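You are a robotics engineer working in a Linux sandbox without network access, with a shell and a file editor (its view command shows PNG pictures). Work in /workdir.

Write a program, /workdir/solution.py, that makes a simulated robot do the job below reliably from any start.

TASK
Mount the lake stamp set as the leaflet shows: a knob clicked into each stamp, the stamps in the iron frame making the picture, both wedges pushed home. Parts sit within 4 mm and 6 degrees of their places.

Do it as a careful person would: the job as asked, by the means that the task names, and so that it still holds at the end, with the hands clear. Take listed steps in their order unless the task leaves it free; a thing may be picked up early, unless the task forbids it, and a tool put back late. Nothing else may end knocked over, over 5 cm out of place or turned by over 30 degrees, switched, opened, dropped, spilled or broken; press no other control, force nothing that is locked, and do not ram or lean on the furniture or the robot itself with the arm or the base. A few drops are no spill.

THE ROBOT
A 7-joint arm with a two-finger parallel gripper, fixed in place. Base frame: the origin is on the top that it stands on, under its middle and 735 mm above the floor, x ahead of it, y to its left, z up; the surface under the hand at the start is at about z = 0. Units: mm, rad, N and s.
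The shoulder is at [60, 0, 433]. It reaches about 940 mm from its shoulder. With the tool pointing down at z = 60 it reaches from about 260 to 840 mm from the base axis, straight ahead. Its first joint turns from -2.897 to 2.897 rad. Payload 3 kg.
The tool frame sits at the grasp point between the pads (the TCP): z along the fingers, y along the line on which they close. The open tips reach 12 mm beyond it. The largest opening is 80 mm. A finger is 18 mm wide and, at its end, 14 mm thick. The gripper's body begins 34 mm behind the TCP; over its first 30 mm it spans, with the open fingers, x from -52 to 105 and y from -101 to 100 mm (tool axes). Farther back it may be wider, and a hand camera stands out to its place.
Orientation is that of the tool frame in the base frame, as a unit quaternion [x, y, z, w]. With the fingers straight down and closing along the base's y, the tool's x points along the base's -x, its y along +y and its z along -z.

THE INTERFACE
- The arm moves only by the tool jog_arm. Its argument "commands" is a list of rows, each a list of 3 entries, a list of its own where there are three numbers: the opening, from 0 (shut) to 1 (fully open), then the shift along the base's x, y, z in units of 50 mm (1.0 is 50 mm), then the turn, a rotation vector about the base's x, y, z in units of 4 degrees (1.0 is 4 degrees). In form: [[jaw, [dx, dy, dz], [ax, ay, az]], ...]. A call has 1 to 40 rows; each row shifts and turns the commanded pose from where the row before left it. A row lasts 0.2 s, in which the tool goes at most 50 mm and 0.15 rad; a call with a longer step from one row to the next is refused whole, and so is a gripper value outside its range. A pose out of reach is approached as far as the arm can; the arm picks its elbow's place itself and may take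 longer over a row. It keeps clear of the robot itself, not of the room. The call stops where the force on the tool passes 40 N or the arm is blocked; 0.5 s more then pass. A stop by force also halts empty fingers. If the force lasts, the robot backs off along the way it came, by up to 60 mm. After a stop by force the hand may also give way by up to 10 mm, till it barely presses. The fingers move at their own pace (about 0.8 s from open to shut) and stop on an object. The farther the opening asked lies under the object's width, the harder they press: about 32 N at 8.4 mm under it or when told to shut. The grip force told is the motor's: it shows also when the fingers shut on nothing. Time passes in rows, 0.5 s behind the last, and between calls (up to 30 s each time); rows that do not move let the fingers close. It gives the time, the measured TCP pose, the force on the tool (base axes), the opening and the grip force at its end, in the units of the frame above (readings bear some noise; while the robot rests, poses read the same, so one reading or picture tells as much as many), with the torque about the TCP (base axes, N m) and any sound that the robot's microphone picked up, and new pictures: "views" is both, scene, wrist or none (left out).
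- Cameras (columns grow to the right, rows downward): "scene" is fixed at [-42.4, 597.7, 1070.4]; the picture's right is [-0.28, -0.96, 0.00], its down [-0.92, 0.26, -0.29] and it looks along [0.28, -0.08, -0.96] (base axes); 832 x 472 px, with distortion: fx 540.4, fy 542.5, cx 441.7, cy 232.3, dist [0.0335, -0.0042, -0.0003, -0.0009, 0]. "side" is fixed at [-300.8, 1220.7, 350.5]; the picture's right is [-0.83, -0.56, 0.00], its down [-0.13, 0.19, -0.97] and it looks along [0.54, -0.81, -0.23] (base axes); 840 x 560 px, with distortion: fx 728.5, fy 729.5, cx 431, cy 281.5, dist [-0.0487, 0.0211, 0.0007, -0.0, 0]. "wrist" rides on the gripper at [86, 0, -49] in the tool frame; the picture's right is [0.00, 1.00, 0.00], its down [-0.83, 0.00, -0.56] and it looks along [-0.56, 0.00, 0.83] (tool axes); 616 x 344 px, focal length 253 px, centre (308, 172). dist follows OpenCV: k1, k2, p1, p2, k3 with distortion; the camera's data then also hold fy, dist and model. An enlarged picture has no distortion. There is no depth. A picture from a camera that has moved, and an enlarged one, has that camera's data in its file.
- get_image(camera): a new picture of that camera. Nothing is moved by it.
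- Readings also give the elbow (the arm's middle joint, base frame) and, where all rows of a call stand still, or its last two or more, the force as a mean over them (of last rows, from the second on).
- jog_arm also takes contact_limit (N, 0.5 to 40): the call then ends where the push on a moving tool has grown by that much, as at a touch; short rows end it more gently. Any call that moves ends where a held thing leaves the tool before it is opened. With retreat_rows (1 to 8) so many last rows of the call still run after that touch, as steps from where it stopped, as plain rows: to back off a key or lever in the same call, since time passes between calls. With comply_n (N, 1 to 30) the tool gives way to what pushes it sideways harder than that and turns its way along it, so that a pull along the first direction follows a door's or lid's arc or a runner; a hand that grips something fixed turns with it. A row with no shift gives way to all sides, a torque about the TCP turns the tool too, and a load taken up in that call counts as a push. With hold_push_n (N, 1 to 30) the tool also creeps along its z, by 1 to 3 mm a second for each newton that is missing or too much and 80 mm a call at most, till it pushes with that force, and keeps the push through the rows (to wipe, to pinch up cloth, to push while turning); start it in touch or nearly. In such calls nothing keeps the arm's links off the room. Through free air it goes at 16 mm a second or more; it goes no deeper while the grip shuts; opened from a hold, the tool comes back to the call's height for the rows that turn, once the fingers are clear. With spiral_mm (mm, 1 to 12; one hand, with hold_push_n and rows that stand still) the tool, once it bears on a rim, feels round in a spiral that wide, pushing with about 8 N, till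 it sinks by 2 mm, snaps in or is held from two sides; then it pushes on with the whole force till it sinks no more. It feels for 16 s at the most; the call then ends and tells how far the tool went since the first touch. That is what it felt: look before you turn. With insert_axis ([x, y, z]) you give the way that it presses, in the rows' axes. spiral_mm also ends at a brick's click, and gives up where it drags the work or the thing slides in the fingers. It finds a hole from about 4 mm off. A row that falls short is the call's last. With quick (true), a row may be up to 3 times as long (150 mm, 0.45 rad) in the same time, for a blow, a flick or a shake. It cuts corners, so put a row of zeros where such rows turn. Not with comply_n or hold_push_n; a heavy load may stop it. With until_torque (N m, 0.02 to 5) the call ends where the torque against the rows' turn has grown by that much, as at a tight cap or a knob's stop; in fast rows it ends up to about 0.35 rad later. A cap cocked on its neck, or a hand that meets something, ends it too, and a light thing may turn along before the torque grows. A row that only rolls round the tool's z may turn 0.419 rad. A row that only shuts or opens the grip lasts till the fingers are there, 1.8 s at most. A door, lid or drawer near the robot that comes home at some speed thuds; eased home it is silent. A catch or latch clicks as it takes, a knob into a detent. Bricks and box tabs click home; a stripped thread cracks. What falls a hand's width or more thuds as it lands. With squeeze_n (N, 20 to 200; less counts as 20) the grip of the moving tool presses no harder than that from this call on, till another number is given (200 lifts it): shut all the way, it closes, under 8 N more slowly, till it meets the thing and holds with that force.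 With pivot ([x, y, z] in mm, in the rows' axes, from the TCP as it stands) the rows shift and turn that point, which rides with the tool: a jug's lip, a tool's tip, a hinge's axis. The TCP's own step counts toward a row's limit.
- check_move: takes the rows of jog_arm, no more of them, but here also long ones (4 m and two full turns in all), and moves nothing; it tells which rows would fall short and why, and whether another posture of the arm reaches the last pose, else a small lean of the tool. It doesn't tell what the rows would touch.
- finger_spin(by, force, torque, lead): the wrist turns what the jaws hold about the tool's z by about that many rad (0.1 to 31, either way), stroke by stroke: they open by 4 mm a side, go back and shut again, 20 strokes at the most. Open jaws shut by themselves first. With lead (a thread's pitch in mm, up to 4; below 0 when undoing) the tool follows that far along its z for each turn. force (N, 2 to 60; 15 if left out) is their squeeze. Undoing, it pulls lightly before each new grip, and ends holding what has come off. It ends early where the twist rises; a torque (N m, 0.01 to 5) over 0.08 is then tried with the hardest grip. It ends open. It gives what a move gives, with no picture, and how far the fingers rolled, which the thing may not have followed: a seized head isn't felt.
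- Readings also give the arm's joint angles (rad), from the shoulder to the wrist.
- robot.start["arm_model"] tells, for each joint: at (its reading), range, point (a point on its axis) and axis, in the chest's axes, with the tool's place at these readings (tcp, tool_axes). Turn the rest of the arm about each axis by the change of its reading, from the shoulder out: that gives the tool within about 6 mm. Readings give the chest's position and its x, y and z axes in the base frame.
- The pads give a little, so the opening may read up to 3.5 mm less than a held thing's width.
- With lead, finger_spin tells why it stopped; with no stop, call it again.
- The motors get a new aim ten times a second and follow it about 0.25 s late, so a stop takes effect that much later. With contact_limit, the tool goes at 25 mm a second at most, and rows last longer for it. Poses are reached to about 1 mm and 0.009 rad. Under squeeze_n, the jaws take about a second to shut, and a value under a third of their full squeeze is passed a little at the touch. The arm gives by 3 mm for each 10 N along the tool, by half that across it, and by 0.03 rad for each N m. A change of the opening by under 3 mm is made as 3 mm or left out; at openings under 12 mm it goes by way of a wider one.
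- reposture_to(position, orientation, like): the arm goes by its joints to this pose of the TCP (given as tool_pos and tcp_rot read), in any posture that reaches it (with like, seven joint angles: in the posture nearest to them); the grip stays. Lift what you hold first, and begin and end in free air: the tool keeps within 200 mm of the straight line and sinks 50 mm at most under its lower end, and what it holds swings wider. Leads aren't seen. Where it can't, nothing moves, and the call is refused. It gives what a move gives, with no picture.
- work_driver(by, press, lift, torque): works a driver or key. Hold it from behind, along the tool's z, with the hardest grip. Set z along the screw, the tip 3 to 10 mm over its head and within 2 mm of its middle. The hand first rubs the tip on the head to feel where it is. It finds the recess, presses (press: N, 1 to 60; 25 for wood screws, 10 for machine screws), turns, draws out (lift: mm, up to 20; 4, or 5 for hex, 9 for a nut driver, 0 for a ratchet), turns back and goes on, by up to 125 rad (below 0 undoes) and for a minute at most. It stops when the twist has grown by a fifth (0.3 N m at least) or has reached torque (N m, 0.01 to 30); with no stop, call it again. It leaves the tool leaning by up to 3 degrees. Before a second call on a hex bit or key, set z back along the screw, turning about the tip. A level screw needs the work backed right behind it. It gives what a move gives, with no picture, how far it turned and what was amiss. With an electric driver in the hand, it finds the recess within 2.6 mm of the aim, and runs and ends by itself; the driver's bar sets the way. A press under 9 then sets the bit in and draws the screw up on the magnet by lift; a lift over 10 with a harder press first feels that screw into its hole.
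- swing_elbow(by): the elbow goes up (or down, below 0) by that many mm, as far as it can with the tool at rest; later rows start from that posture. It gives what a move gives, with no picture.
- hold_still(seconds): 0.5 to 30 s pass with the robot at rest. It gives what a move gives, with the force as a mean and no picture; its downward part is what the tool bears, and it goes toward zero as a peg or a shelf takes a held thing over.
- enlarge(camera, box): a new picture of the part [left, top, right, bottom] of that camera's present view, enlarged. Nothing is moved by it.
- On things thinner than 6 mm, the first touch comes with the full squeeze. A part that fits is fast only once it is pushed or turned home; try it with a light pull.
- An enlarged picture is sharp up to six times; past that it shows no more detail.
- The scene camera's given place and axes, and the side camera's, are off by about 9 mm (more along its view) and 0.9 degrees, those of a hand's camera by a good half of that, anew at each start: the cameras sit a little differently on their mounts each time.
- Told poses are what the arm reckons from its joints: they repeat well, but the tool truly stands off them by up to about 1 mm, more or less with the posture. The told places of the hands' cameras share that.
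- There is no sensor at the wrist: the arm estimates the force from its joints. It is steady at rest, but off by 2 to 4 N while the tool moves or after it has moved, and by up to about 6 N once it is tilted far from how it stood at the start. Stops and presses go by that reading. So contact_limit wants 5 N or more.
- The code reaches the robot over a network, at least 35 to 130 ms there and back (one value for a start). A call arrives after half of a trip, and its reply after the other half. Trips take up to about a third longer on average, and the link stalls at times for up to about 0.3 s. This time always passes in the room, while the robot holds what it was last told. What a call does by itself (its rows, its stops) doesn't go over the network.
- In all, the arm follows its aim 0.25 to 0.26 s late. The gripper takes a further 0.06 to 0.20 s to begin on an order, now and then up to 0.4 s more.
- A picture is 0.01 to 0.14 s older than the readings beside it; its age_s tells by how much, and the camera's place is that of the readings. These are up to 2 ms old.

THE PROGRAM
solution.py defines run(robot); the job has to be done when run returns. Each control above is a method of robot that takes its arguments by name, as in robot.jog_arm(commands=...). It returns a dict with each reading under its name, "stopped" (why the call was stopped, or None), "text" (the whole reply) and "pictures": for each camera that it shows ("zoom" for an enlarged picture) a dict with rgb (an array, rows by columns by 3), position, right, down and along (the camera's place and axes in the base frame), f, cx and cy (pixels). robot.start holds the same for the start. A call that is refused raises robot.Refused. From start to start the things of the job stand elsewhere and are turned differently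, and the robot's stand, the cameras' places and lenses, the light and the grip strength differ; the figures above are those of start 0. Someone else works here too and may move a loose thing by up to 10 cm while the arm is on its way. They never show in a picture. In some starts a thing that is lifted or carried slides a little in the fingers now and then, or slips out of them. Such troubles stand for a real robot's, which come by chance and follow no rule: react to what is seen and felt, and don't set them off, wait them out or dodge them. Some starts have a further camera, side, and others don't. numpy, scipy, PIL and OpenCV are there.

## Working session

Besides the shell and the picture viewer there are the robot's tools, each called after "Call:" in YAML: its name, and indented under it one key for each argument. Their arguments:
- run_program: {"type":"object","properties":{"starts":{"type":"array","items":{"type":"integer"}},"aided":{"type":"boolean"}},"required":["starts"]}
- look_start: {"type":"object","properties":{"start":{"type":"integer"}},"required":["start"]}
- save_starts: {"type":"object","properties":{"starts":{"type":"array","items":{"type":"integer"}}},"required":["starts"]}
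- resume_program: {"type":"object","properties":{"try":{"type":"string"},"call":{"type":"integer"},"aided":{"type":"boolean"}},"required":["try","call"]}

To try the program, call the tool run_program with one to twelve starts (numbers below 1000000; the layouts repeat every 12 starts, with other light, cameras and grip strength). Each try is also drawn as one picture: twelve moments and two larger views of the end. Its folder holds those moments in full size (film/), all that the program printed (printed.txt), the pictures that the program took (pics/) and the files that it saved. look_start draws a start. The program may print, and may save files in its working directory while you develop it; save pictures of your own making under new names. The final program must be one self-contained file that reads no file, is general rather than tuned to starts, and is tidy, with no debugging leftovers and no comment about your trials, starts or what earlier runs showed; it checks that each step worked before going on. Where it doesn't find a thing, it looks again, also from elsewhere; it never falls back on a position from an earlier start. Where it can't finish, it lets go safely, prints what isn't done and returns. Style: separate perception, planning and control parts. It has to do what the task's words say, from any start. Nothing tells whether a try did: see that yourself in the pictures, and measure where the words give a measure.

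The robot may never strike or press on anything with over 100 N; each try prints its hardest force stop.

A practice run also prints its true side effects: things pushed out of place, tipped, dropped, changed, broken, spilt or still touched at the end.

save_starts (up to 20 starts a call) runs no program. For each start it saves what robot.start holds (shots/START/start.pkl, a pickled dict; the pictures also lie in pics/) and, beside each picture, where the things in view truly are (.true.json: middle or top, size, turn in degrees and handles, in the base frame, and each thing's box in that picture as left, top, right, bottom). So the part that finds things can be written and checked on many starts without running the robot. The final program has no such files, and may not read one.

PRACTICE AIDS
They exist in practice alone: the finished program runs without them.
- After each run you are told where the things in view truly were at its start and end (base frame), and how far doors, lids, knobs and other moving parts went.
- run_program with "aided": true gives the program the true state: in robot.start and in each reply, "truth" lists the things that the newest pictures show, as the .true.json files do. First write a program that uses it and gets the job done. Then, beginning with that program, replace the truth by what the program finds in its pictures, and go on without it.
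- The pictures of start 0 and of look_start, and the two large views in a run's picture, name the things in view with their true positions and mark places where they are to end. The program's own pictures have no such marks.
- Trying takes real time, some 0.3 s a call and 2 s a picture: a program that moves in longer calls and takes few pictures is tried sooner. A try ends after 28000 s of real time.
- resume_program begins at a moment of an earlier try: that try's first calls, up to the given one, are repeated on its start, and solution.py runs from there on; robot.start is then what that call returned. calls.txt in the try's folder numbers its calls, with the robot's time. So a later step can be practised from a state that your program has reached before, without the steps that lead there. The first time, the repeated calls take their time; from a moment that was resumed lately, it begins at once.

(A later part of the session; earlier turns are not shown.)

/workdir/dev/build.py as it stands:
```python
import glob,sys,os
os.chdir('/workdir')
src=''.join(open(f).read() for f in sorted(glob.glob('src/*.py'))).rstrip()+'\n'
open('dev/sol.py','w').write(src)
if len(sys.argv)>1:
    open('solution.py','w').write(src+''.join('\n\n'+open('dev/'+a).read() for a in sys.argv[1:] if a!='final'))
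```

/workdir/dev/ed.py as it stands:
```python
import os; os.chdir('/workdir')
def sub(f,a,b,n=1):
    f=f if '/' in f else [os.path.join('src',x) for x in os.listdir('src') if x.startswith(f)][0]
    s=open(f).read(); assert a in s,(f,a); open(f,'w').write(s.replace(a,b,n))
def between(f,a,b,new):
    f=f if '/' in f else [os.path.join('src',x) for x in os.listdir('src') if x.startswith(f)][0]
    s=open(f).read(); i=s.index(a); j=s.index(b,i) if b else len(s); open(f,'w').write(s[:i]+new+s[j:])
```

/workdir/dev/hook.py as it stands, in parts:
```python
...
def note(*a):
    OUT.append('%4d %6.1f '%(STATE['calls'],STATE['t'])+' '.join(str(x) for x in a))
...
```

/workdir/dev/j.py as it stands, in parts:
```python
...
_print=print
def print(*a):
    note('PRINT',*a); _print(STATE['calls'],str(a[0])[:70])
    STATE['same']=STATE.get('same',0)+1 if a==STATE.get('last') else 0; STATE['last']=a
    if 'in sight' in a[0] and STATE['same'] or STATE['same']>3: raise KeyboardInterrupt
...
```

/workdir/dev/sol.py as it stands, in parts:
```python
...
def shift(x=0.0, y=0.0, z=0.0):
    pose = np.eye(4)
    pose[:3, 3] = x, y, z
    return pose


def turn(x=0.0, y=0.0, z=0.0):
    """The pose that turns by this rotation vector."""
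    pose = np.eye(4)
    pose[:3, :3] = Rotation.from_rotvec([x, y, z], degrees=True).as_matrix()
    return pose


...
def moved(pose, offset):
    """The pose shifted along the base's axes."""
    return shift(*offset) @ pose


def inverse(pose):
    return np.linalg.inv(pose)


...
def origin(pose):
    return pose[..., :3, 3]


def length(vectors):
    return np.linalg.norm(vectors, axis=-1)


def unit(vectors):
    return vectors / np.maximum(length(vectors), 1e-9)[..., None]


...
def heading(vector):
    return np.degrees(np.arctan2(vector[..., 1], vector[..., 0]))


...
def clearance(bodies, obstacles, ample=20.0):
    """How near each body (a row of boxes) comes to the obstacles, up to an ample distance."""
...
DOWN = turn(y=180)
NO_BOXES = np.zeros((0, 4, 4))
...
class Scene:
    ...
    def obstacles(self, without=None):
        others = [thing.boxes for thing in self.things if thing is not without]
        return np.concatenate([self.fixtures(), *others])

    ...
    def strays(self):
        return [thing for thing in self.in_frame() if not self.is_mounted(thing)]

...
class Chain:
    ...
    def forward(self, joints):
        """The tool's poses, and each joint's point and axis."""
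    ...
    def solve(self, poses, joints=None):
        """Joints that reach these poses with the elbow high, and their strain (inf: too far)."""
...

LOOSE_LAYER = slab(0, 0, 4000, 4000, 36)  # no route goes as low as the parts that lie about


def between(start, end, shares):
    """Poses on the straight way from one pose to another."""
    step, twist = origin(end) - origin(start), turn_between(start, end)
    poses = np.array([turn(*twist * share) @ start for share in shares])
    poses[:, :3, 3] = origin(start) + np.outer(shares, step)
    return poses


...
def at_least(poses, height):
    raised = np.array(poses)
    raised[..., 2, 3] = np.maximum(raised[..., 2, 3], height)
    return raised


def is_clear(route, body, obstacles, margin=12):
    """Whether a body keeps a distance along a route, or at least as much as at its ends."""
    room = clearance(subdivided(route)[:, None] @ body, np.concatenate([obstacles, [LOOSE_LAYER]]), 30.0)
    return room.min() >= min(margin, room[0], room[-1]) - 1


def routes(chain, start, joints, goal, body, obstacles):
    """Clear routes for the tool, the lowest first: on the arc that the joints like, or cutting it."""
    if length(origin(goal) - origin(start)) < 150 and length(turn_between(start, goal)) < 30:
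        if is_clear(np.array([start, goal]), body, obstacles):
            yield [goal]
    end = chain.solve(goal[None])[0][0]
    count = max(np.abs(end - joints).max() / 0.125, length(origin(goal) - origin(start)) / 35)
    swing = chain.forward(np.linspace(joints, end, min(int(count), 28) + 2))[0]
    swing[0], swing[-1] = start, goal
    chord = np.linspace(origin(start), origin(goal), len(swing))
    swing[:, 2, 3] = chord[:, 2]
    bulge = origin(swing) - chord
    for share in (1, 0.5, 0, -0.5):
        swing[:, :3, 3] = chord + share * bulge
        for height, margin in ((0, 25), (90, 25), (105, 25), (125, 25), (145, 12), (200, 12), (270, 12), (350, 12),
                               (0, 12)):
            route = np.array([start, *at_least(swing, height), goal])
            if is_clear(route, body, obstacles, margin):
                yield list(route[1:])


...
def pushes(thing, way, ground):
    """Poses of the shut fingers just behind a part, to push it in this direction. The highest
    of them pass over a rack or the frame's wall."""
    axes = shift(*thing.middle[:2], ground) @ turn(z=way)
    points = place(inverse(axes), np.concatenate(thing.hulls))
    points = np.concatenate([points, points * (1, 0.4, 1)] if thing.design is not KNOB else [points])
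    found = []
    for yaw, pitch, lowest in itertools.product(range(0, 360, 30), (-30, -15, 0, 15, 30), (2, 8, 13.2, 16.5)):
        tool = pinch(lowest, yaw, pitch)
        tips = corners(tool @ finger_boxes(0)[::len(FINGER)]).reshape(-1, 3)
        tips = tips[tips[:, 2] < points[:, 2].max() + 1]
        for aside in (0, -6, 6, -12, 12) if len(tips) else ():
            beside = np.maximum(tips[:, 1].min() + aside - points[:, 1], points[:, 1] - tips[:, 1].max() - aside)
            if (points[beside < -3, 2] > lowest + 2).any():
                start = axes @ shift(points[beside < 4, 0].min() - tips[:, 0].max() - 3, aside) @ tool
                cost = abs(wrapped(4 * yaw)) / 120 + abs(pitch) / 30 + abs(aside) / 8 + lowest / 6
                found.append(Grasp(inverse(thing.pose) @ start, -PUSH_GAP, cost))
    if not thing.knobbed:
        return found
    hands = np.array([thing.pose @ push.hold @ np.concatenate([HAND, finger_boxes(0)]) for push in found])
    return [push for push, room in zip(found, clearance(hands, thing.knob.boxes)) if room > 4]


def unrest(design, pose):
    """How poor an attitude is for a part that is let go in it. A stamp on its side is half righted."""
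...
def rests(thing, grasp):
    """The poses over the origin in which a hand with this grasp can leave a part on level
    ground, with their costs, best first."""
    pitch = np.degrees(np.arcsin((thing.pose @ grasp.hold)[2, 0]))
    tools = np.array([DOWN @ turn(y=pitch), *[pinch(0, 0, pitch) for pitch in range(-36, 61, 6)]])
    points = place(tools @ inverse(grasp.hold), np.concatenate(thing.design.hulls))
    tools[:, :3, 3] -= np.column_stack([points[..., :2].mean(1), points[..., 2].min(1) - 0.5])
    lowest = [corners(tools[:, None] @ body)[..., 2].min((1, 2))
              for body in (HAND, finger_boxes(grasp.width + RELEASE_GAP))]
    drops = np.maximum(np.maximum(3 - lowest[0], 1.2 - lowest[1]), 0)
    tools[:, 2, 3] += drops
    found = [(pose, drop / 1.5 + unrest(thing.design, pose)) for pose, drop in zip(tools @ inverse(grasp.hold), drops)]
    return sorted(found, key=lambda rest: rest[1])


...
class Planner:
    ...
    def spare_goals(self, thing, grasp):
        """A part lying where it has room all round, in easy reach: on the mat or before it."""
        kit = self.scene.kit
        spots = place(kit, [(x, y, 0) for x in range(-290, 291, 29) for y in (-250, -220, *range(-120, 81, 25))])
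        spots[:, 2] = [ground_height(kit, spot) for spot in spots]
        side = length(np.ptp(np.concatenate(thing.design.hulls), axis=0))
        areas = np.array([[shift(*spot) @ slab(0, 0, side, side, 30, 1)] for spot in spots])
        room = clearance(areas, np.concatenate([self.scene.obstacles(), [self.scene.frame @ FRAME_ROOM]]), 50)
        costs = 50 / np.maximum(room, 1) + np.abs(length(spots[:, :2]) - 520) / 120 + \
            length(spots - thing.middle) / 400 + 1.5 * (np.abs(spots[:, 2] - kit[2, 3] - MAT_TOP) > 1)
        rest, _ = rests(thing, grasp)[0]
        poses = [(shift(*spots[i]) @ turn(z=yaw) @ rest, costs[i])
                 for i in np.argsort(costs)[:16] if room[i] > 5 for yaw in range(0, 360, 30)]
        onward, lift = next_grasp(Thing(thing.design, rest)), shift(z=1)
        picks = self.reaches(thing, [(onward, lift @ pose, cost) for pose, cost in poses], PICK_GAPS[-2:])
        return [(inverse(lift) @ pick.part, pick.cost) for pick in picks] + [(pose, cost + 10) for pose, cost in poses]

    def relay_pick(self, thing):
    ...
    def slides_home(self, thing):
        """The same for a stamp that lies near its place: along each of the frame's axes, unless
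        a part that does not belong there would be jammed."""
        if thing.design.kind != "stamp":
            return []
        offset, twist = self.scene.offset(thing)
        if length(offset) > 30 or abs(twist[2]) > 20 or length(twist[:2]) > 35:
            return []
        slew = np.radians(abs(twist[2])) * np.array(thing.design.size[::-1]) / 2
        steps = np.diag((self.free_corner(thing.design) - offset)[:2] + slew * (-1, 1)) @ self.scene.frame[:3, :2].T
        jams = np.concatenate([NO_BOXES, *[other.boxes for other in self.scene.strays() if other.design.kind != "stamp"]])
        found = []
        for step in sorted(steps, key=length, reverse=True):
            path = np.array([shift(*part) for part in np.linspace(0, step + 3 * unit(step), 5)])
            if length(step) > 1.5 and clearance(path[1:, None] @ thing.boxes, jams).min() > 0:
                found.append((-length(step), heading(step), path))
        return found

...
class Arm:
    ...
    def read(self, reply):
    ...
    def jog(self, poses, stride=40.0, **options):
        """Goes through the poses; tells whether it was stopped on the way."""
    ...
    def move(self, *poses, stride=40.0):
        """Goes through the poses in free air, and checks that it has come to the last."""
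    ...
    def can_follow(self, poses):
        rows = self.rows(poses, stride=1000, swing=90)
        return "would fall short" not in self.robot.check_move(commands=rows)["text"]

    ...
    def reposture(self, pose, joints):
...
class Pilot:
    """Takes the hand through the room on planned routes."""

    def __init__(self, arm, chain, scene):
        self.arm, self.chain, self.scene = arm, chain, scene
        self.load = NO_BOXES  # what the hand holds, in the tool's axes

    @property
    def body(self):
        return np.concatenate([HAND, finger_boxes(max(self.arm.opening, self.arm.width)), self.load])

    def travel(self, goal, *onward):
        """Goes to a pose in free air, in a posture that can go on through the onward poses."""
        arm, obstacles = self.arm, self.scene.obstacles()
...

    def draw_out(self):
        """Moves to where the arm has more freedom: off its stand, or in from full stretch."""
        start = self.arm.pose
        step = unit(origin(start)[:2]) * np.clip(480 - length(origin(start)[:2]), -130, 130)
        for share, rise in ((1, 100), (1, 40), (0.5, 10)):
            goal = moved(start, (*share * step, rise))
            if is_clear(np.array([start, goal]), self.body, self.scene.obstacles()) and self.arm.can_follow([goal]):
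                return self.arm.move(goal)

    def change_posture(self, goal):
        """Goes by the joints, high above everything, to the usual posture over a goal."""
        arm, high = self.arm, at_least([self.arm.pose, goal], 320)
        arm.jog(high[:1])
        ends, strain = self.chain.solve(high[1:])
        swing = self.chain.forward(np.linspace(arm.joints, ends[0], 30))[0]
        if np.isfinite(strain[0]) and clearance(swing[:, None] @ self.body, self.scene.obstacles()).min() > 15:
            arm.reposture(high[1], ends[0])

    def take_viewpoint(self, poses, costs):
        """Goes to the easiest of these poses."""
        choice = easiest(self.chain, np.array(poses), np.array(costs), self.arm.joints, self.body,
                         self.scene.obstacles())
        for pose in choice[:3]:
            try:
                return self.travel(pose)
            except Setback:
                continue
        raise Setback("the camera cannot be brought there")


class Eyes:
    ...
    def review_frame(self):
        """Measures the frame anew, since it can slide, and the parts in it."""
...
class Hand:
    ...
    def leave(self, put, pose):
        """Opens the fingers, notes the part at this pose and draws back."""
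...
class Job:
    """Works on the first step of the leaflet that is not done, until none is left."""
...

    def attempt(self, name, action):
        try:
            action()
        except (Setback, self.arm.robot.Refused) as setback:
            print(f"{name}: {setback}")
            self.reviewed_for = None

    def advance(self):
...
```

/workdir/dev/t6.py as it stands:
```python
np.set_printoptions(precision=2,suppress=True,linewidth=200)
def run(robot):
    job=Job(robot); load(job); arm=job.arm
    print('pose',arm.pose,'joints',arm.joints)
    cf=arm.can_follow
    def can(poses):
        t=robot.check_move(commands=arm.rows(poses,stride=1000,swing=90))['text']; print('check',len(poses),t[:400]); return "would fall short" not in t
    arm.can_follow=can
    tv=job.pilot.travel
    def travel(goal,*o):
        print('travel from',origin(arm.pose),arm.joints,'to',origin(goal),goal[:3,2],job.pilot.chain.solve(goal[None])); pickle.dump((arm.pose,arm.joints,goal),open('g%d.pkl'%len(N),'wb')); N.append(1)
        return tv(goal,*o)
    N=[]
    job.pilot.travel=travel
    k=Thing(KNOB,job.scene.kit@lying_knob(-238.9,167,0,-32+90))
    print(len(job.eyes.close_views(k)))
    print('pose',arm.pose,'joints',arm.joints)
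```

```bash
cd /workdir && cat src/22_stamps* src/24_outlines*
```

```text
# ======================================================================================
# Perception: stamps
# ======================================================================================

PLAN_STEP = 2.0  # mm to the pixel
FACE_YAWS = range(0, 360, 5)
TONE_WEIGHTS = np.array([1.0, 2.0, 1.5], np.float32)
LEANS = [turn(z=yaw) @ turn(y=tilt) for tilt, step in ((0, 360), (28, 60), (58, 36), (88, 30))
         for yaw in range(0, 360, step)]


def plan_grid(reach):
    """Points round the origin, so many pixels of a plan to each side."""
    ticks = np.arange(-reach, reach + 1) * PLAN_STEP
    return np.array([(x, y, 0) for y in ticks for x in ticks])


PATCH = plan_grid(21)


@functools.cache
def face(design):
    """A stamp's part of the picture, less its rim, and the points on the stamp that it covers."""
    picture = cv2.imdecode(np.frombuffer(base64.b64decode(PICTURE), np.uint8), cv2.IMREAD_COLOR)
    top = 0
    for depth, row in STAMP_ROWS:
        if design.name in row:
            width = row[design.name]
            left = sum(list(row.values())[:list(row).index(design.name)])
            x, y = np.meshgrid(np.arange(width) - (width - 1) / 2, (depth - 1) / 2 - np.arange(depth))
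            rgb = picture[top:top + depth, left:left + width, ::-1].astype(np.float32)
            return rgb[1:-1, 1:-1], np.stack([x, y, 0 * x], -1)[1:-1, 1:-1]
        top += depth


@functools.cache
def turned_faces(design):
    """A face as a patch at each yaw: the masks, the mean tones, and the tones less these."""
    rgb, points = face(design)
    local = np.array([PATCH[:, :2] @ turn(z=yaw)[:2, :2] for yaw in FACE_YAWS])
    masks = (np.abs(local) <= points[0, -1, :2] - 0.5).all(-1).astype(np.float32)
    masks /= masks.sum(1, keepdims=True)
    patches = tones(sample(blurred(rgb, 1.4), (local - points[0, 0, :2]) * (1, -1))) * TONE_WEIGHTS
    means = np.einsum("fp,fpc->fc", masks, patches)
    return masks, means, patches - means[:, None]


def face_scores(patches, design):
    """How much each patch of tones looks like a stamp's face at each yaw."""
    masks, face_means, faces = turned_faces(design)
    means = np.einsum("fp,npc->nfc", masks, patches, optimize=True)
    spreads = (patches ** 2).sum(-1) @ masks.T - (means ** 2).sum(-1)
    overlap = patches.reshape(len(patches), -1) @ (masks[..., None] * faces).reshape(len(faces), -1).T
    likeness = overlap / np.sqrt((spreads + 0.003) * np.einsum("fp,fpc->f", masks, faces ** 2))
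    return likeness - 0.4 * length((means - face_means)[..., 1:])


def dark_spots(view, middle, half):
    """What may be the holes of stamps, round a point at their height."""
    rgb, seen, points = view.plan(middle, half, PLAN_STEP)
    light = tones(blurred(rgb, 0.5))[..., 0]
    return points[peaks((blurred(light, 3.0) - blurred(light, 1.2) - 0.02) * seen, 7, int(8 + half / 7))]


def guess_stamps(view, holes, designs, leans):
    """Likely stamps with their holes near these points, the best first."""
    if not len(holes):
        return []
    tone = tones(blurred(view.rgb, 1.3 * view.scale(holes.mean(0)))) * TONE_WEIGHTS
    guesses = []
    for lean in leans:
        spots = (holes[:, None] + place(lean, plan_grid(1))).reshape(-1, 3)
        spots = spots[unit(origin(view.pose) - spots) @ lean[:3, 2] > 0.35]
        if len(spots):
            patches = sample(tone, view.project(spots[:, None] + place(lean, PATCH)))
            for design in designs:
                scores = face_scores(patches, design)
                spot, yaw = np.unravel_index(scores.argmax(), scores.shape)
                guesses.append(Thing(design, shift(*spots[spot]) @ lean @ turn(z=FACE_YAWS[yaw]), scores.max()))
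    return sorted([guess for guess in guesses if guess.match > 0.3], key=lambda guess: -guess.match)


def line_art(rgb, weight, blur):
    """The drawing on a face, with shade and glare taken out."""
    def mean(values, sigma):
        return blurred(values * weight, sigma) / (blurred(weight, sigma) + 1e-6)

    light = np.log(rgb.mean(-1) + 6)
    disc = cv2.getStructuringElement(cv2.MORPH_ELLIPSE, (13, 13))
    ink = cv2.morphologyEx(light, cv2.MORPH_BLACKHAT, disc, borderType=cv2.BORDER_REPLICATE)
    detail = mean(ink, blur) - mean(ink, 2 + 2 * blur)
    return weight * detail / np.sqrt(mean(detail ** 2, 6) + 0.002)


def fit_stamp(views, guess, spread, axes=None, others=(), slack=0):
    """The stamp laid on its picture in these views; the spread counts in the axes given. Stripes
    match at many places, so a poor fit starts anew from the best shift within the slack."""
    rgb, points = face(guess.design)
    axes = guess.pose if axes is None else axes
    screens = np.concatenate([guess.boxes[1:]] + [other.boxes for other in others if other.design.kind != "stamp"])
    sharp = [blurred(view.rgb, 0.35 * view.scale(origin(guess.pose))) for view in views]
    masks = [view.sees(place(guess.pose, points), screens).astype(np.float32) for view in views]
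    solid = [mask * (length(points) > 5.5) for mask in masks]
    drawing = np.ravel([line_art(rgb, mask, 0.9) for mask in solid])

    def arts(step, masks, blur):
        spots = place(nudged(guess.pose, axes, step), points)
        return np.ravel([line_art(sample(image, view.project(spots)), mask, blur)
                         for view, image, mask in zip(views, sharp, masks)])

    def match(step):
        return float(unit(arts(step, solid, 0.9)) @ unit(drawing) * min(1, 2 * np.mean(solid)))

    def refined(step, blurs):
        for blur in blurs:
            wanted = np.ravel([line_art(rgb, mask, blur) for mask in masks])
            step = best_step(lambda x: 0.15 * (arts(x, masks, blur) - wanted), spread, step)
        return step

    step = refined(np.zeros(6), (3.0, 1.5, 0.7))
    if slack and match(step) < 0.88:
        ticks = np.arange(-slack, slack + 1, 1.5)
        start = max((np.array([x, y, 0, 0, 0, 0]) for x in ticks for y in ticks), key=match)
        step = max(step, refined(start, (1.0, 0.7)), key=match)
    return replace(guess, pose=nudged(guess.pose, axes, step), match=match(step))


def find_stamps(view, middle, half, designs, toppled=False):
    """Those of these stamps whose faces a view shows round a point at their usual height. Toppled
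    ones may lean any way, or lie on something."""
    guesses = guess_stamps(view, dark_spots(view, middle, half), designs, LEANS if toppled else LEANS[:1])
    if toppled:
        higher = view.on_plane(view.project(middle), middle + (0, 0, 24))
        guesses = guesses[:3] + guess_stamps(view, dark_spots(view, higher, half), designs, LEANS)[:3]
    spread = (10, 10, 15, 20, 20, 15) if toppled else (10, 10, 3, 8, 8, 15)
    found = [fit_stamp([view], guess, spread) for guess in guesses]
    return sorted([stamp for stamp in found if stamp.match > 0.58], key=lambda stamp: -stamp.match)


# ======================================================================================
# Perception: knobs, wedges and the rubber of stamps, by the outline of their colour
# ======================================================================================

COLOURS = {"knob": redness, "wedge": yellowness, "stamp": redness}


def outline_distance(view, hulls, pixels):
    """How far each pixel lies outside the outline of these convex parts, in pixels."""
    nearest = np.inf
    for hull in hulls:
        ring = view.project(hull)
        ring = ring[cv2.convexHull(ring.astype(np.float32), returnPoints=False)[:, 0]]
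        normals = unit((np.roll(ring, -1, 0) - ring)[:, ::-1] * (1, -1))
        nearest = np.minimum(nearest, (pixels @ normals.T - (ring * normals).sum(1)).max(1))
    return nearest


def is_alike(other, design):
    """Whether a thing shows the colour that a design is found by."""
    return other.design.kind != "stamp" and COLOURS[other.design.kind] is COLOURS[design.kind]


class Outline:
    """The pixels of a view round a thing, and how far each has the thing's colour."""

    def __init__(self, view, thing, others, reach):
        self.view, self.design, kind = view, thing.design, thing.design.kind
        self.scale = view.scale(thing.middle)
        ring = view.project(np.concatenate(thing.painted))
        spacing = max(1.0, 0.2 * reach * self.scale)
        ticks = [np.arange(low - reach * self.scale, high + reach * self.scale, spacing)
                 for low, high in zip(ring.min(0), ring.max(0))]
        pixels = np.stack(np.meshgrid(*ticks), -1)
        colour = COLOURS[kind](sample(blurred(view.rgb, 0.4 * spacing), pixels)).ravel()
        pixels = pixels.reshape(-1, 2)
        distance = outline_distance(view, thing.painted, pixels)
        near = np.abs(distance) < reach * self.scale
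        _, across, axis = thing.pose[:3, :3].T
        flank = np.cross(axis, np.cross(axis, origin(view.pose) - thing.middle))
        normal = {"knob": flank, "wedge": across, "stamp": axis}[kind]
        spots = view.on_plane(pixels, np.concatenate(thing.painted).mean(0), normal)
        unlike = [other.pose @ other.design.boxes for other in others if not is_alike(other, self.design)]
        keep = near & (view.sees(spots, np.concatenate([NO_BOXES, *unlike])) | view.shows(pixels) & (colour > 0.8))
        for other in others:
            if is_alike(other, self.design) and length(other.middle - thing.middle) < 130:
                keep &= outline_distance(view, other.hulls, pixels) > np.minimum(distance, self.scale)
        self.pixels, self.colour, self.share = pixels[keep], colour[keep], keep.sum() / max(1, near.sum())

    def cover(self, pose, softness=0.4):
        """How far each pixel would have the colour with the thing in this pose."""
        hulls = [place(pose, hull) for hull in self.design.painted]
        distance = outline_distance(self.view, hulls, self.pixels) / self.scale
        return 0.5 - 0.5 * np.tanh(distance / (softness + 0.6 / self.scale))


def fit_outline(views, guess, spread, axes=None, others=()):
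    """The thing laid on its outline in these views; the spread counts in the axes given."""
    axes = shift(*guess.middle) if axes is None else axes
    step, thing = np.zeros(6), guess
    for reach in (7.0, 3.0):
        outlines = [Outline(view, thing, others, reach) for view in views]

        def misses(x):
            pose = nudged(guess.pose, axes, x)
            return np.concatenate([outline.cover(pose, reach / 7) - outline.colour for outline in outlines])

        step = best_step(misses, spread, step)
        thing = Thing(guess.design, nudged(guess.pose, axes, step))
    cover = np.concatenate([outline.cover(thing.pose) for outline in outlines])
    colour = np.concatenate([outline.colour for outline in outlines])
    overlap = np.minimum(cover, colour).sum() / max(1, np.maximum(cover, colour).sum())
    thing.match = float(overlap * min(1, 2 * np.mean([outline.share for outline in outlines])))
    return thing


@functools.cache
def knob_shapes():
    """A lying knob's outline in a plan of 1.5 mm to the pixel, and its rim, for each yaw."""
    ticks = np.arange(-19, 20) * 1.5
    grid = np.stack(np.meshgrid(ticks, ticks), -1)
    shapes = {}
    for yaw in range(0, 360, 10):
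        along, across = np.moveaxis(grid @ turn(z=yaw)[:2, :2], -1, 0)
        radius = np.interp(along + KNOB_LENGTH / 2, *np.transpose(KNOB_PROFILE), left=-1, right=-1)
        body = ramp(radius - np.abs(across), -0.5, 1.0)
        rim = cv2.dilate(body, np.ones((5, 5))) - body
        shapes[yaw] = body, (body - 0.5 * rim) / body.sum()
    return shapes


def guess_knobs(view, kit, middle, half, known):
    """Likely lying knobs round a point at their height, but for those known: red of their shape."""
    rgb, seen, points = view.plan(middle, half, 1.5)
    red = redness(rgb) * seen
    for knob in known:
        red[outline_distance(view, knob.hulls, view.project(points).reshape(-1, 2)).reshape(red.shape) < 1] = 0
    guesses = []
    while len(guesses) < 12:
        scores = {yaw: cv2.filter2D(red, -1, kernel) for yaw, (_, kernel) in knob_shapes().items()}
        yaw = max(scores, key=lambda yaw: scores[yaw].max())
        if scores[yaw].max() < 0.28:
            break
        peak = np.unravel_index(scores[yaw].argmax(), red.shape)
        spot = np.zeros_like(red)
        spot[peak] = 1
        red *= np.clip(1 - 1.5 * cv2.filter2D(spot, -1, knob_shapes()[yaw][0][::-1, ::-1].copy()), 0, 1)
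        ground = ground_height(kit, points[peak])
        x, y, _ = view.on_plane(view.project(points[peak]), (0, 0, ground + KNOB_LYING_HEIGHT))
        guesses.append(Thing(KNOB, lying_knob(x, y, ground, yaw), float(scores[yaw].max())))
    return guesses


def find_knobs(view, kit, middle, half, known):
    """What may be knobs round a point at their height, but for those known."""
    knobs = guess_knobs(view, kit, middle, half, known)
    for index, guess in enumerate(knobs):
        others = [*known, *knobs[:index], *knobs[index + 1:]]
        knobs[index] = fit_outline([view], guess, (6, 6, 0.3, 2, 2, 20), others=others)
    return [knob for knob in knobs if knob.match > 0.4]


class Patches:
    """The patches of a design's colour in a view, but for those of known things, largest first."""

    def __init__(self, view, design, point, known):
        self.view, self.step = view, max(1, int(0.7 * view.scale(point)))
        pixels = np.stack(np.meshgrid(*[np.arange(0, edge, self.step) for edge in view.size]), -1)
        self.free = np.ones(pixels.shape[:2], bool)
        for other in known:
            if is_alike(other, design) and view.shows(view.project(other.middle), -50):
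                distance = outline_distance(view, other.hulls, pixels.reshape(-1, 2))
                self.free &= distance.reshape(self.free.shape) > 1 + view.scale(other.middle)
        colour = COLOURS[design.kind](sample(blurred(view.rgb, 0.7 * self.step), pixels))
        _, self.labels, stats, middles = cv2.connectedComponentsWithStats(np.uint8((colour > 0.5) & self.free))
        self.middles = middles[1:] * self.step
        self.points = view.on_plane(self.middles, point)
        self.areas = stats[1:, cv2.CC_STAT_AREA] * (self.step / view.scale(self.points)) ** 2

    def nearest(self, point):
        """Which patch is the most likely one to belong to a thing at this point."""
        return (np.minimum(self.areas, 1500) / (length(self.points - point) + 20)).argmax()

    def overlaps(self, index, design, poses):
        """How well the design's outline in each pose covers a patch."""
        patch, scores = self.labels == index + 1, []
        rings = [np.int32(8 * self.view.project(place(poses, hull)) / self.step) for hull in design.painted]
        for parts in zip(*rings):
            drawn = np.zeros(patch.shape, np.uint8)
            for ring in parts:
                cv2.fillConvexPoly(drawn, cv2.convexHull(ring), 1, shift=3)
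            cover = drawn.view(bool) & self.free
            scores.append(np.count_nonzero(cover & patch) / np.count_nonzero(cover | patch))
        return np.array(scores)


def fit_patch(views, design, point, others):
    """A part in any attitude and at any height, laid on the patch of its colour nearest to a point."""
    patches = [Patches(view, design, point, others) for view in views]
    if not all(len(each.areas) for each in patches):
        return Thing(design, shift(*point))
    chosen = [(each, each.nearest(point)) for each in patches]
    rays = [unit(each.view.rays(each.middles[index])) for each, index in chosen]
    across = np.array([np.eye(3) - np.outer(ray, ray) for ray in rays])
    eyes = np.array([origin(view.pose) for view in views])
    heart = np.linalg.solve(across.sum(0) + 1e-4 * np.eye(3), np.einsum("vij,vj->i", across, eyes) + 1e-4 * point)
    centre = shift(*-np.average(origin(design.boxes), 0, np.linalg.det(design.boxes)))
    if design.kind == "stamp":
        centre = shift(z=STAMP_HEIGHT)
    chance, best = np.random.default_rng(0), np.array([shift(*heart)])
    for count, spread in ((1200, (0, 360)), (60, (3, 8)), (50, (1.5, 4))):
        moves = np.tile(np.eye(4), (count, 1, 1))
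        moves[1:, :3, 3] = chance.normal(0, spread[0], (count - 1, 3))
        moves[1:, :3, :3] = Rotation.from_rotvec(chance.normal(0, spread[1], (count - 1, 3)), True).as_matrix()
        tries = (best[:, None] @ moves).reshape(-1, 4, 4)
        scores = sum(each.overlaps(index, design, tries @ centre) for each, index in chosen) / len(views)
        if design.kind == "stamp":
            scores *= ((eyes[0] - origin(tries)) * tries[:, :3, 2]).sum(1) < 0
        best = tries[np.argsort(-scores)[:8]]
    found = fit_outline(views, Thing(design, best[0] @ centre), (6, 6, 6, 15, 15, 15), others=others)
    found.match = min(found.match, scores.max() + 0.1)
    return found


GOOD_MATCH, SURE_MATCH = {"stamp": 0.55, "knob": 0.62, "wedge": 0.55}, 0.8
LEVEL = (3, 3, 0.03, 0.03, 0.03, 6)  # the spread of a fit that keeps the height and the tilt


def fit_part(views, guess, spread, axes=None, others=()):
    """A part laid on what these views show of it: a stamp's face, or else the part's colour."""
    if guess.design.kind == "stamp" and views[0].facing(guess.pose) > 0:
        return fit_stamp(views, guess, spread, axes, others, slack=7.5 if spread[0] > 1 else 0)
    return fit_outline(views, guess, spread, axes, others)


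def resting_poses(thing, kit):
    """The poses near its own in which a part would rest level on the ground, or stand in a rack."""
    x, y, _ = thing.middle
    ground = ground_height(kit, thing.middle)
    if thing.design is not KNOB:
        axis = thing.pose[:3, np.abs(thing.pose[2, :3]).argmax()]
        twist = unit(np.cross(axis * np.sign(axis[2]), (0, 0, 1))) * np.degrees(np.arccos(min(1, abs(axis[2]))))
        level = replace(thing, pose=shift(x, y) @ turn(*twist) @ shift(*-thing.middle) @ thing.pose)
        return [moved(level.pose, (0, 0, ground - np.concatenate(level.hulls)[:, 2].min()))]
    if length(place(kit, RACK_HOLES) - origin(thing.pose)).min() < 15 and tilt_of(thing.pose) < 20:
        return [shift(x, y, kit[2, 3] + RACK_TOP) @ SEATED]
    return [lying_knob(x, y, ground, heading(thing.pose[:3, 2]), slope) for slope in (KNOB_SLOPE, 0)]


def settled(views, thing, kit, others):
    """The part as it would rest, if that fits the views about as well. A wedge's outline tells
    its height only to a few mm."""
    rests = [fit_part(views, replace(thing, pose=pose), LEVEL, shift(*thing.middle), others)
             for pose in resting_poses(thing, kit)]
    rest = max(rests, key=lambda rest: rest.match)
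    alike = thing.design.kind == "wedge" and abs(rest.middle[2] - thing.middle[2]) < 4 and tilt_of(thing.pose) < 6
    return rest if alike or rest.match > thing.match - 0.05 else thing
```

```bash
cd /workdir/dev && cat > _e.py <<'EOF'
from ed import *
between('62','    def draw_out(','    def take_viewpoint','''    def draw_out(self):
        """Moves to where the arm has more freedom: off its stand, or in from full stretch."""
        arm, start = self.arm, self.arm.pose
        step = unit(origin(start)[:2]) * np.clip(480 - length(origin(start)[:2]), -130, 130)
        for share, rise in ((1, 100), (1, 40), (0.5, 10)):
            goal = moved(start, (*share * step, min(rise, self.HIGH - start[2, 3])))
            if is_clear(np.array([start, goal]), self.body, self.scene.obstacles()) and arm.can_follow([goal]):
                return arm.move(goal)

    def change_posture(self, goal):
        """Goes by the joints, high above everything, to the usual posture: over a goal, or nearby."""
        arm = self.arm
        arm.jog([at_least(arm.pose, self.HIGH)])
        poses = at_least([goal, turn(z=heading(origin(arm.pose))) @ shift(420) @ DOWN], self.HIGH)
        for pose, joints, strain in zip(poses, *self.chain.solve(poses)):
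            swing = self.chain.forward(np.linspace(arm.joints, joints, 30))[0]
            if np.isfinite(strain) and clearance(swing[:, None] @ self.body, self.scene.obstacles()).min() > 15:
                return arm.reposture(pose, joints)

''')
sub('62','''    """Takes the hand through the room on planned routes."""

''','''    """Takes the hand through the room on planned routes."""

    HIGH = 320.0  # above everything on the table

''')
sub('44','''    if not thing.knobbed:
        return found
    hands''','''    if not (found and thing.knobbed):
        return found
    hands''')
sub('80','''    def attempt(self, name, action):
        try:
            action()
        except (Setback, self.arm.robot.Refused) as setback:
            print(f"{name}: {setback}")
''','''    def attempt(self, name, action):
        """Runs an action. A refused call or a failed fit is a setback too: it is told, and the job goes on."""
        try:
            action()
        except Exception as setback:
            print(f"{name}: {setback}")
''')
sub('42','''    for share in (1, 0.5, 0, -0.5):
        swing[:, :3, 3] = chord + share * bulge
        for height, margin in ((0, 25), (90, 25), (105, 25), (125, 25), (145, 12), (200, 12), (270, 12), (350, 12),
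                               (0, 12)):
            route = np.array([start, *at_least(swing, height), goal])
            if is_clear(route, body, obstacles, margin):
                yield list(route[1:])
''','''    for share, (height, margin) in itertools.product((1, 0.5, 0, -0.5), ROUTE_LEVELS):
        swing[:, :3, 3] = chord + share * bulge
        route = np.array([start, *at_least(swing, height), goal])
        if is_clear(route, body, obstacles, margin):
            yield list(route[1:])
''')
sub('42','''no route goes as low as the parts that lie about
''','''no route goes as low as the parts that lie about
# The least heights that routes are tried at, each with the room that it has to leave.
ROUTE_LEVELS = [(0, 25), (90, 25), (105, 25), (125, 25), (145, 12), (200, 12), (270, 12), (350, 12), (0, 12)]
''')
EOF
python3 _e.py && python3 build.py && awk 'length>118 {print FILENAME": "FNR": "length}' ../src/*.py; python3 - <<'EOF'
import ast,re,collections
src=open('/workdir/dev/sol.py').read(); t=ast.parse(src)
names=[]
for n in ast.walk(t):
    if isinstance(n,(ast.FunctionDef,ast.ClassDef)): names.append(n.name)
for n in t.body:
    if isinstance(n,ast.Assign):
        for x in ast.walk(n.targets[0]):
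            if isinstance(x,ast.Name): names.append(x.id)
    if isinstance(n,(ast.Import,ast.ImportFrom)): names+= [a.asname or a.name for a in n.names]
for n in ast.walk(t):
    if isinstance(n,ast.Attribute) and isinstance(n.ctx,ast.Store): names.append(n.attr)
print('unused',[n for n in set(names) if len(re.findall(r'\b'+n+r'\b',src))<2])
for f in ast.walk(t):
    if isinstance(f,ast.FunctionDef):
        st={x.id for x in ast.walk(f) if isinstance(x,ast.Name) and isinstance(x.ctx,ast.Store)}|{a.arg for a in f.args.args}
        ld={x.id for x in ast.walk(f) if isinstance(x,ast.Name) and isinstance(x.ctx,ast.Load)}
        u=st-ld-{'_','self'}
        if u: print(f.name,u)
EOF
```

```text
../src/44_grasps.py: 176: 119
../src/44_grasps.py: 312: 119
../src/44_grasps.py: 346: 122
unused []
```

```bash
cd /workdir/dev && cat > _e.py <<'EOF'
from ed import *
sub('44','''        jams = np.concatenate([NO_BOXES, *[other.boxes for other in self.scene.strays() if other.design.kind != "stamp"]])
        found = []
''','''        strays = [other.boxes for other in self.scene.strays() if other.design.kind != "stamp"]
        jams, found = np.concatenate([NO_BOXES, *strays]), []
''')
sub('44','''    found = [(pose, drop / 1.5 + unrest(thing.design, pose)) for pose, drop in zip(tools @ inverse(grasp.hold), drops)]
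''','''    poses = tools @ inverse(grasp.hold)
    found = [(pose, drop / 1.5 + unrest(thing.design, pose)) for pose, drop in zip(poses, drops)]
''')
sub('44','''        return [(inverse(lift) @ pick.part, pick.cost) for pick in picks] + [(pose, cost + 10) for pose, cost in poses]
''','''        handy = [(inverse(lift) @ pick.part, pick.cost) for pick in picks]
        return handy + [(pose, cost + 10) for pose, cost in poses]
''')
EOF
python3 _e.py && cat >> t6.py <<'EOF'
    job.pilot.change_posture(shift(900,100,50)@DOWN); print('after change',arm.pose,arm.joints)
    job.pilot.draw_out(); print('after draw',origin(arm.pose))
    job.eyes.review_frame(); print('reviewed',origin(arm.pose))
EOF
python3 build.py embed.py t6.py
```

```text
(no output)
```

Call:
resume_program:
  try: "027_start45"
  call: 181
  aided: true

```text
start 45: the program crashed; ended at 330 s after 2 calls; force stops 0; side effects: none; picture: runs/029_start45/film.png
truly, at the start (base frame, mm): treetop stamp middle [215.0, 705.0, 16.0], turned -90.0 degrees; cloud stamp middle [98.0, 735.0, 16.0], turned 87.0 degrees; bird stamp middle [116.0, 232.0, 16.0], turned 4.0 degrees; trunk stamp middle [220.0, 260.0, 16.0], turned -82.0 degrees; hillside stamp middle [38.0, 507.0, 10.0], turned -32.0 degrees; peak stamp middle [331.0, 702.0, 16.0], turned -175.0 degrees; ripple stamp middle [220.0, 160.0, 16.0], turned -180.0 degrees; shore stamp middle [77.0, 323.0, 14.0], turned -74.0 degrees; bay stamp middle [298.0, 611.0, 16.0], turned -38.0 degrees; short wedge middle [383.0, 215.0, 39.0], turned -90.0 degrees; long wedge middle [133.0, 430.0, 39.0], turned -90.0 degrees; stamp knob middle [218.0, 558.0, 13.0], turned -114.0 degrees; stamp knob middle [317.0, 789.0, 8.0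], turned 85.0 degrees; stamp knob middle [352.0, 386.0, 13.0], turned -110.0 degrees; stamp knob middle [375.0, 504.0, 13.0], turned -5.0 degrees; stamp knob middle [423.0, 668.0, 11.0], turned -32.0 degrees
truly, at the end (base frame, mm): treetop stamp middle [215.0, 705.0, 16.0], turned -90.0 degrees; cloud stamp middle [98.0, 735.0, 16.0], turned 87.0 degrees; bird stamp middle [116.0, 232.0, 16.0], turned 4.0 degrees; trunk stamp middle [220.0, 260.0, 16.0], turned -82.0 degrees; hillside stamp middle [38.0, 507.0, 10.0], turned -32.0 degrees; peak stamp middle [331.0, 702.0, 16.0], turned -175.0 degrees; ripple stamp middle [220.0, 160.0, 16.0], turned -180.0 degrees; shore stamp middle [77.0, 323.0, 14.0], turned -74.0 degrees; bay stamp middle [298.0, 611.0, 16.0], turned -38.0 degrees; short wedge middle [383.0, 215.0, 39.0], turned -90.0 degrees; long wedge middle [133.0, 430.0, 39.0], turned -90.0 degrees; stamp knob middle [218.0, 558.0, 13.0], turned -114.0 degrees; stamp knob middle [317.0, 789.0, 8.0], turned 85.0 degrees; stamp knob middle [352.0, 386.0, 13.0], turned -110.0 degrees; stamp knob middle [375.0, 504.0, 13.0], turned -5.0 degrees; stamp knob middle [423.0, 668.0, 11.0], turned -32.0 degrees
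pose [[  0.91  -0.    -0.42 370.7 ]
 [ -0.    -1.     0.    41.1 ]
 [ -0.42   0.    -0.91  90.5 ]
 [  0.     0.     0.     1.  ]] joints [-0.54  0.5   0.52  2.62 -0.46  0.58 -2.72]
travel from [370.7  41.1  90.5] [-0.54  0.5   0.52  2.62 -0.46  0.58 -2.72] to [401.73 680.5  101.16] [ 0.3  -0.17 -0.94] (array([[ 1.24,  1.21, -0.11,  1.  , -0.29,  1.01, -1.26]]), array([0.04]))
check 21 every row is in reach
Traceback (most recent call last):
  File "solution.py", line 2403, in run
    print(len(job.eyes.close_views(k)))
              ~~~~~~~~~~~~~~~~~~~~^^^
  File "solution.py", line 1978, in close_views
    views.append(self.view(thing))
                 ~~~~~~~~~^^^^^^^
  File "solution.py", line 1861, in view
    return self.screened(self.picture(thing.middle, max(40, 0.55 * thing.design.size[0] + 12)))
                         ~~~~~~~~~~~~^^^^^^^^^^^^^^^^^^^^^^^^^^^^^^^^^^^^^^^^^^^^^^^^^^^^^^^^^
  File "solution.py", line 1849, in picture
    whole = View(self.arm.robot.start["pictures"]["wrist"], self.arm.pose @ self.camera)
                 ~~~~~~~~~~~~~~~~~~~~~~~~~~~~~~~~^^^^^^^^^
KeyError: 'wrist'
```

```bash
cd /workdir/dev && sed -i "s/^    job=Job(robot); load(job); arm=job.arm/    robot.start['pictures']['wrist']=robot.get_image(camera='wrist')['pictures']['wrist']; job=Job(robot); load(job); arm=job.arm/" t6.py && python3 build.py embed.py t6.py
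```

```text
(no output)
```

Call:
resume_program:
  try: "027_start45"
  call: 181
  aided: true

```text
start 45: the program ran to its end; ended at 353 s after 18 calls; force stops 0; side effects: none; picture: runs/030_start45/film.png
truly, at the start (base frame, mm): treetop stamp middle [215.0, 705.0, 16.0], turned -90.0 degrees; cloud stamp middle [98.0, 735.0, 16.0], turned 87.0 degrees; bird stamp middle [116.0, 232.0, 16.0], turned 4.0 degrees; trunk stamp middle [220.0, 260.0, 16.0], turned -82.0 degrees; hillside stamp middle [38.0, 507.0, 10.0], turned -32.0 degrees; peak stamp middle [331.0, 702.0, 16.0], turned -175.0 degrees; ripple stamp middle [220.0, 160.0, 16.0], turned -180.0 degrees; shore stamp middle [77.0, 323.0, 14.0], turned -74.0 degrees; bay stamp middle [298.0, 611.0, 16.0], turned -38.0 degrees; short wedge middle [383.0, 215.0, 39.0], turned -90.0 degrees; long wedge middle [133.0, 430.0, 39.0], turned -90.0 degrees; stamp knob middle [218.0, 558.0, 13.0], turned -114.0 degrees; stamp knob middle [317.0, 789.0, 8.0], turned 85.0 degrees; stamp knob middle [352.0, 386.0, 13.0], turned -110.0 degrees; stamp knob middle [375.0, 504.0, 13.0], turned -5.0 degrees; stamp knob middle [423.0, 668.0, 11.0], turned -32.0 degrees
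truly, at the end (base frame, mm): treetop stamp middle [215.0, 705.0, 16.0], turned -90.0 degrees; cloud stamp middle [98.0, 735.0, 16.0], turned 87.0 degrees; bird stamp middle [116.0, 232.0, 16.0], turned 4.0 degrees; trunk stamp middle [220.0, 260.0, 16.0], turned -82.0 degrees; hillside stamp middle [38.0, 507.0, 10.0], turned -32.0 degrees; peak stamp middle [331.0, 702.0, 16.0], turned -175.0 degrees; ripple stamp middle [220.0, 160.0, 16.0], turned -180.0 degrees; shore stamp middle [77.0, 323.0, 14.0], turned -74.0 degrees; bay stamp middle [298.0, 611.0, 16.0], turned -38.0 degrees; short wedge middle [383.0, 215.0, 39.0], turned -90.0 degrees; long wedge middle [133.0, 430.0, 39.0], turned -90.0 degrees; stamp knob middle [218.0, 558.0, 13.0], turned -114.0 degrees; stamp knob middle [317.0, 789.0, 8.0], turned 85.0 degrees; stamp knob middle [352.0, 386.0, 13.0], turned -110.0 degrees; stamp knob middle [375.0, 504.0, 13.0], turned -5.0 degrees; stamp knob middle [423.0, 668.0, 11.0], turned -32.0 degrees
pose [[  0.91  -0.    -0.42 370.7 ]
 [ -0.    -1.     0.    41.1 ]
 [ -0.42   0.    -0.91  90.5 ]
 [  0.     0.     0.     1.  ]] joints [-0.54  0.5   0.52  2.62 -0.46  0.58 -2.72]
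travel from [370.7  41.1  90.5] [-0.54  0.5   0.52  2.62 -0.46  0.58 -2.72] to [401.73 680.5  101.16] [ 0.3  -0.17 -0.94] (array([[ 1.24,  1.21, -0.11,  1.  , -0.29,  1.01, -1.26]]), array([0.04]))
check 21 every row is in reach
travel from [400.8 680.3 100.2] [ 0.92  1.29  0.49  0.95 -0.92  1.17 -1.06] to [419.02 669.43 103.82] [-0.09  0.   -1.  ] (array([[1.05, 1.18, 0.02, 1.04, 0.06, 0.97, 1.02]]), array([0.]))
check 19 every row is in reach
2
pose [[ -1.     0.    -0.09 419.4 ]
 [  0.     1.    -0.   669.7 ]
 [  0.09  -0.    -1.   104.5 ]
 [  0.     0.     0.     1.  ]] joints [ 0.82  1.23  0.42  1.02 -0.38  1.01  1.2 ]
after change [[ -0.53  -0.85   0.01 223.1 ]
 [ -0.85   0.53   0.   355.6 ]
 [ -0.01  -0.    -1.   320.1 ]
 [  0.     0.     0.     1.  ]] [ 1.1  -0.3   0.04  2.72  0.02  0.72  0.12]
check 1 every row is in reach
after draw [255.1 407.3 319.8]
travel from [255.  407.2 319.9] [ 1.08 -0.12  0.04  2.53  0.    0.73  0.11] to [259.48 438.47 165.46] [-0.17 -0.3  -0.94] (array([[1.13, 0.44, 0.01, 2.19, 0.04, 0.86, 0.06]]), array([0.]))
check 7 every row is in reach
travel from [259.1 437.8 165.3] [1.11 0.44 0.03 2.19 0.02 0.86 0.07] to [280.87 430.01 163.28] [ 0.09 -0.   -1.  ] (array([[ 1.17,  0.34, -0.07,  2.46, -0.18,  0.3 , -1.86]]), array([0.02]))
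check 18 every row is in reach
reviewed [281.  430.  164.1]
```

```bash
cd /workdir/dev && cat >> j.py <<'EOF'
_p2=Job.attempt
def _attempt2(s,name,step):
    def wrapped_step():
        try: step()
        except (Setback,s.arm.robot.Refused): raise
        except Exception:
            import traceback; note('TRACE',traceback.format_exc()); _print('TRACE'); raise
    return _p2(s,name,wrapped_step)
Job.attempt=_attempt2
EOF
python3 build.py hook.py j.py && cd .. && python3 -c "
import sys; sys.path.insert(0,'/workdir'); import solution; print('ok')"
```

```text
ok
```

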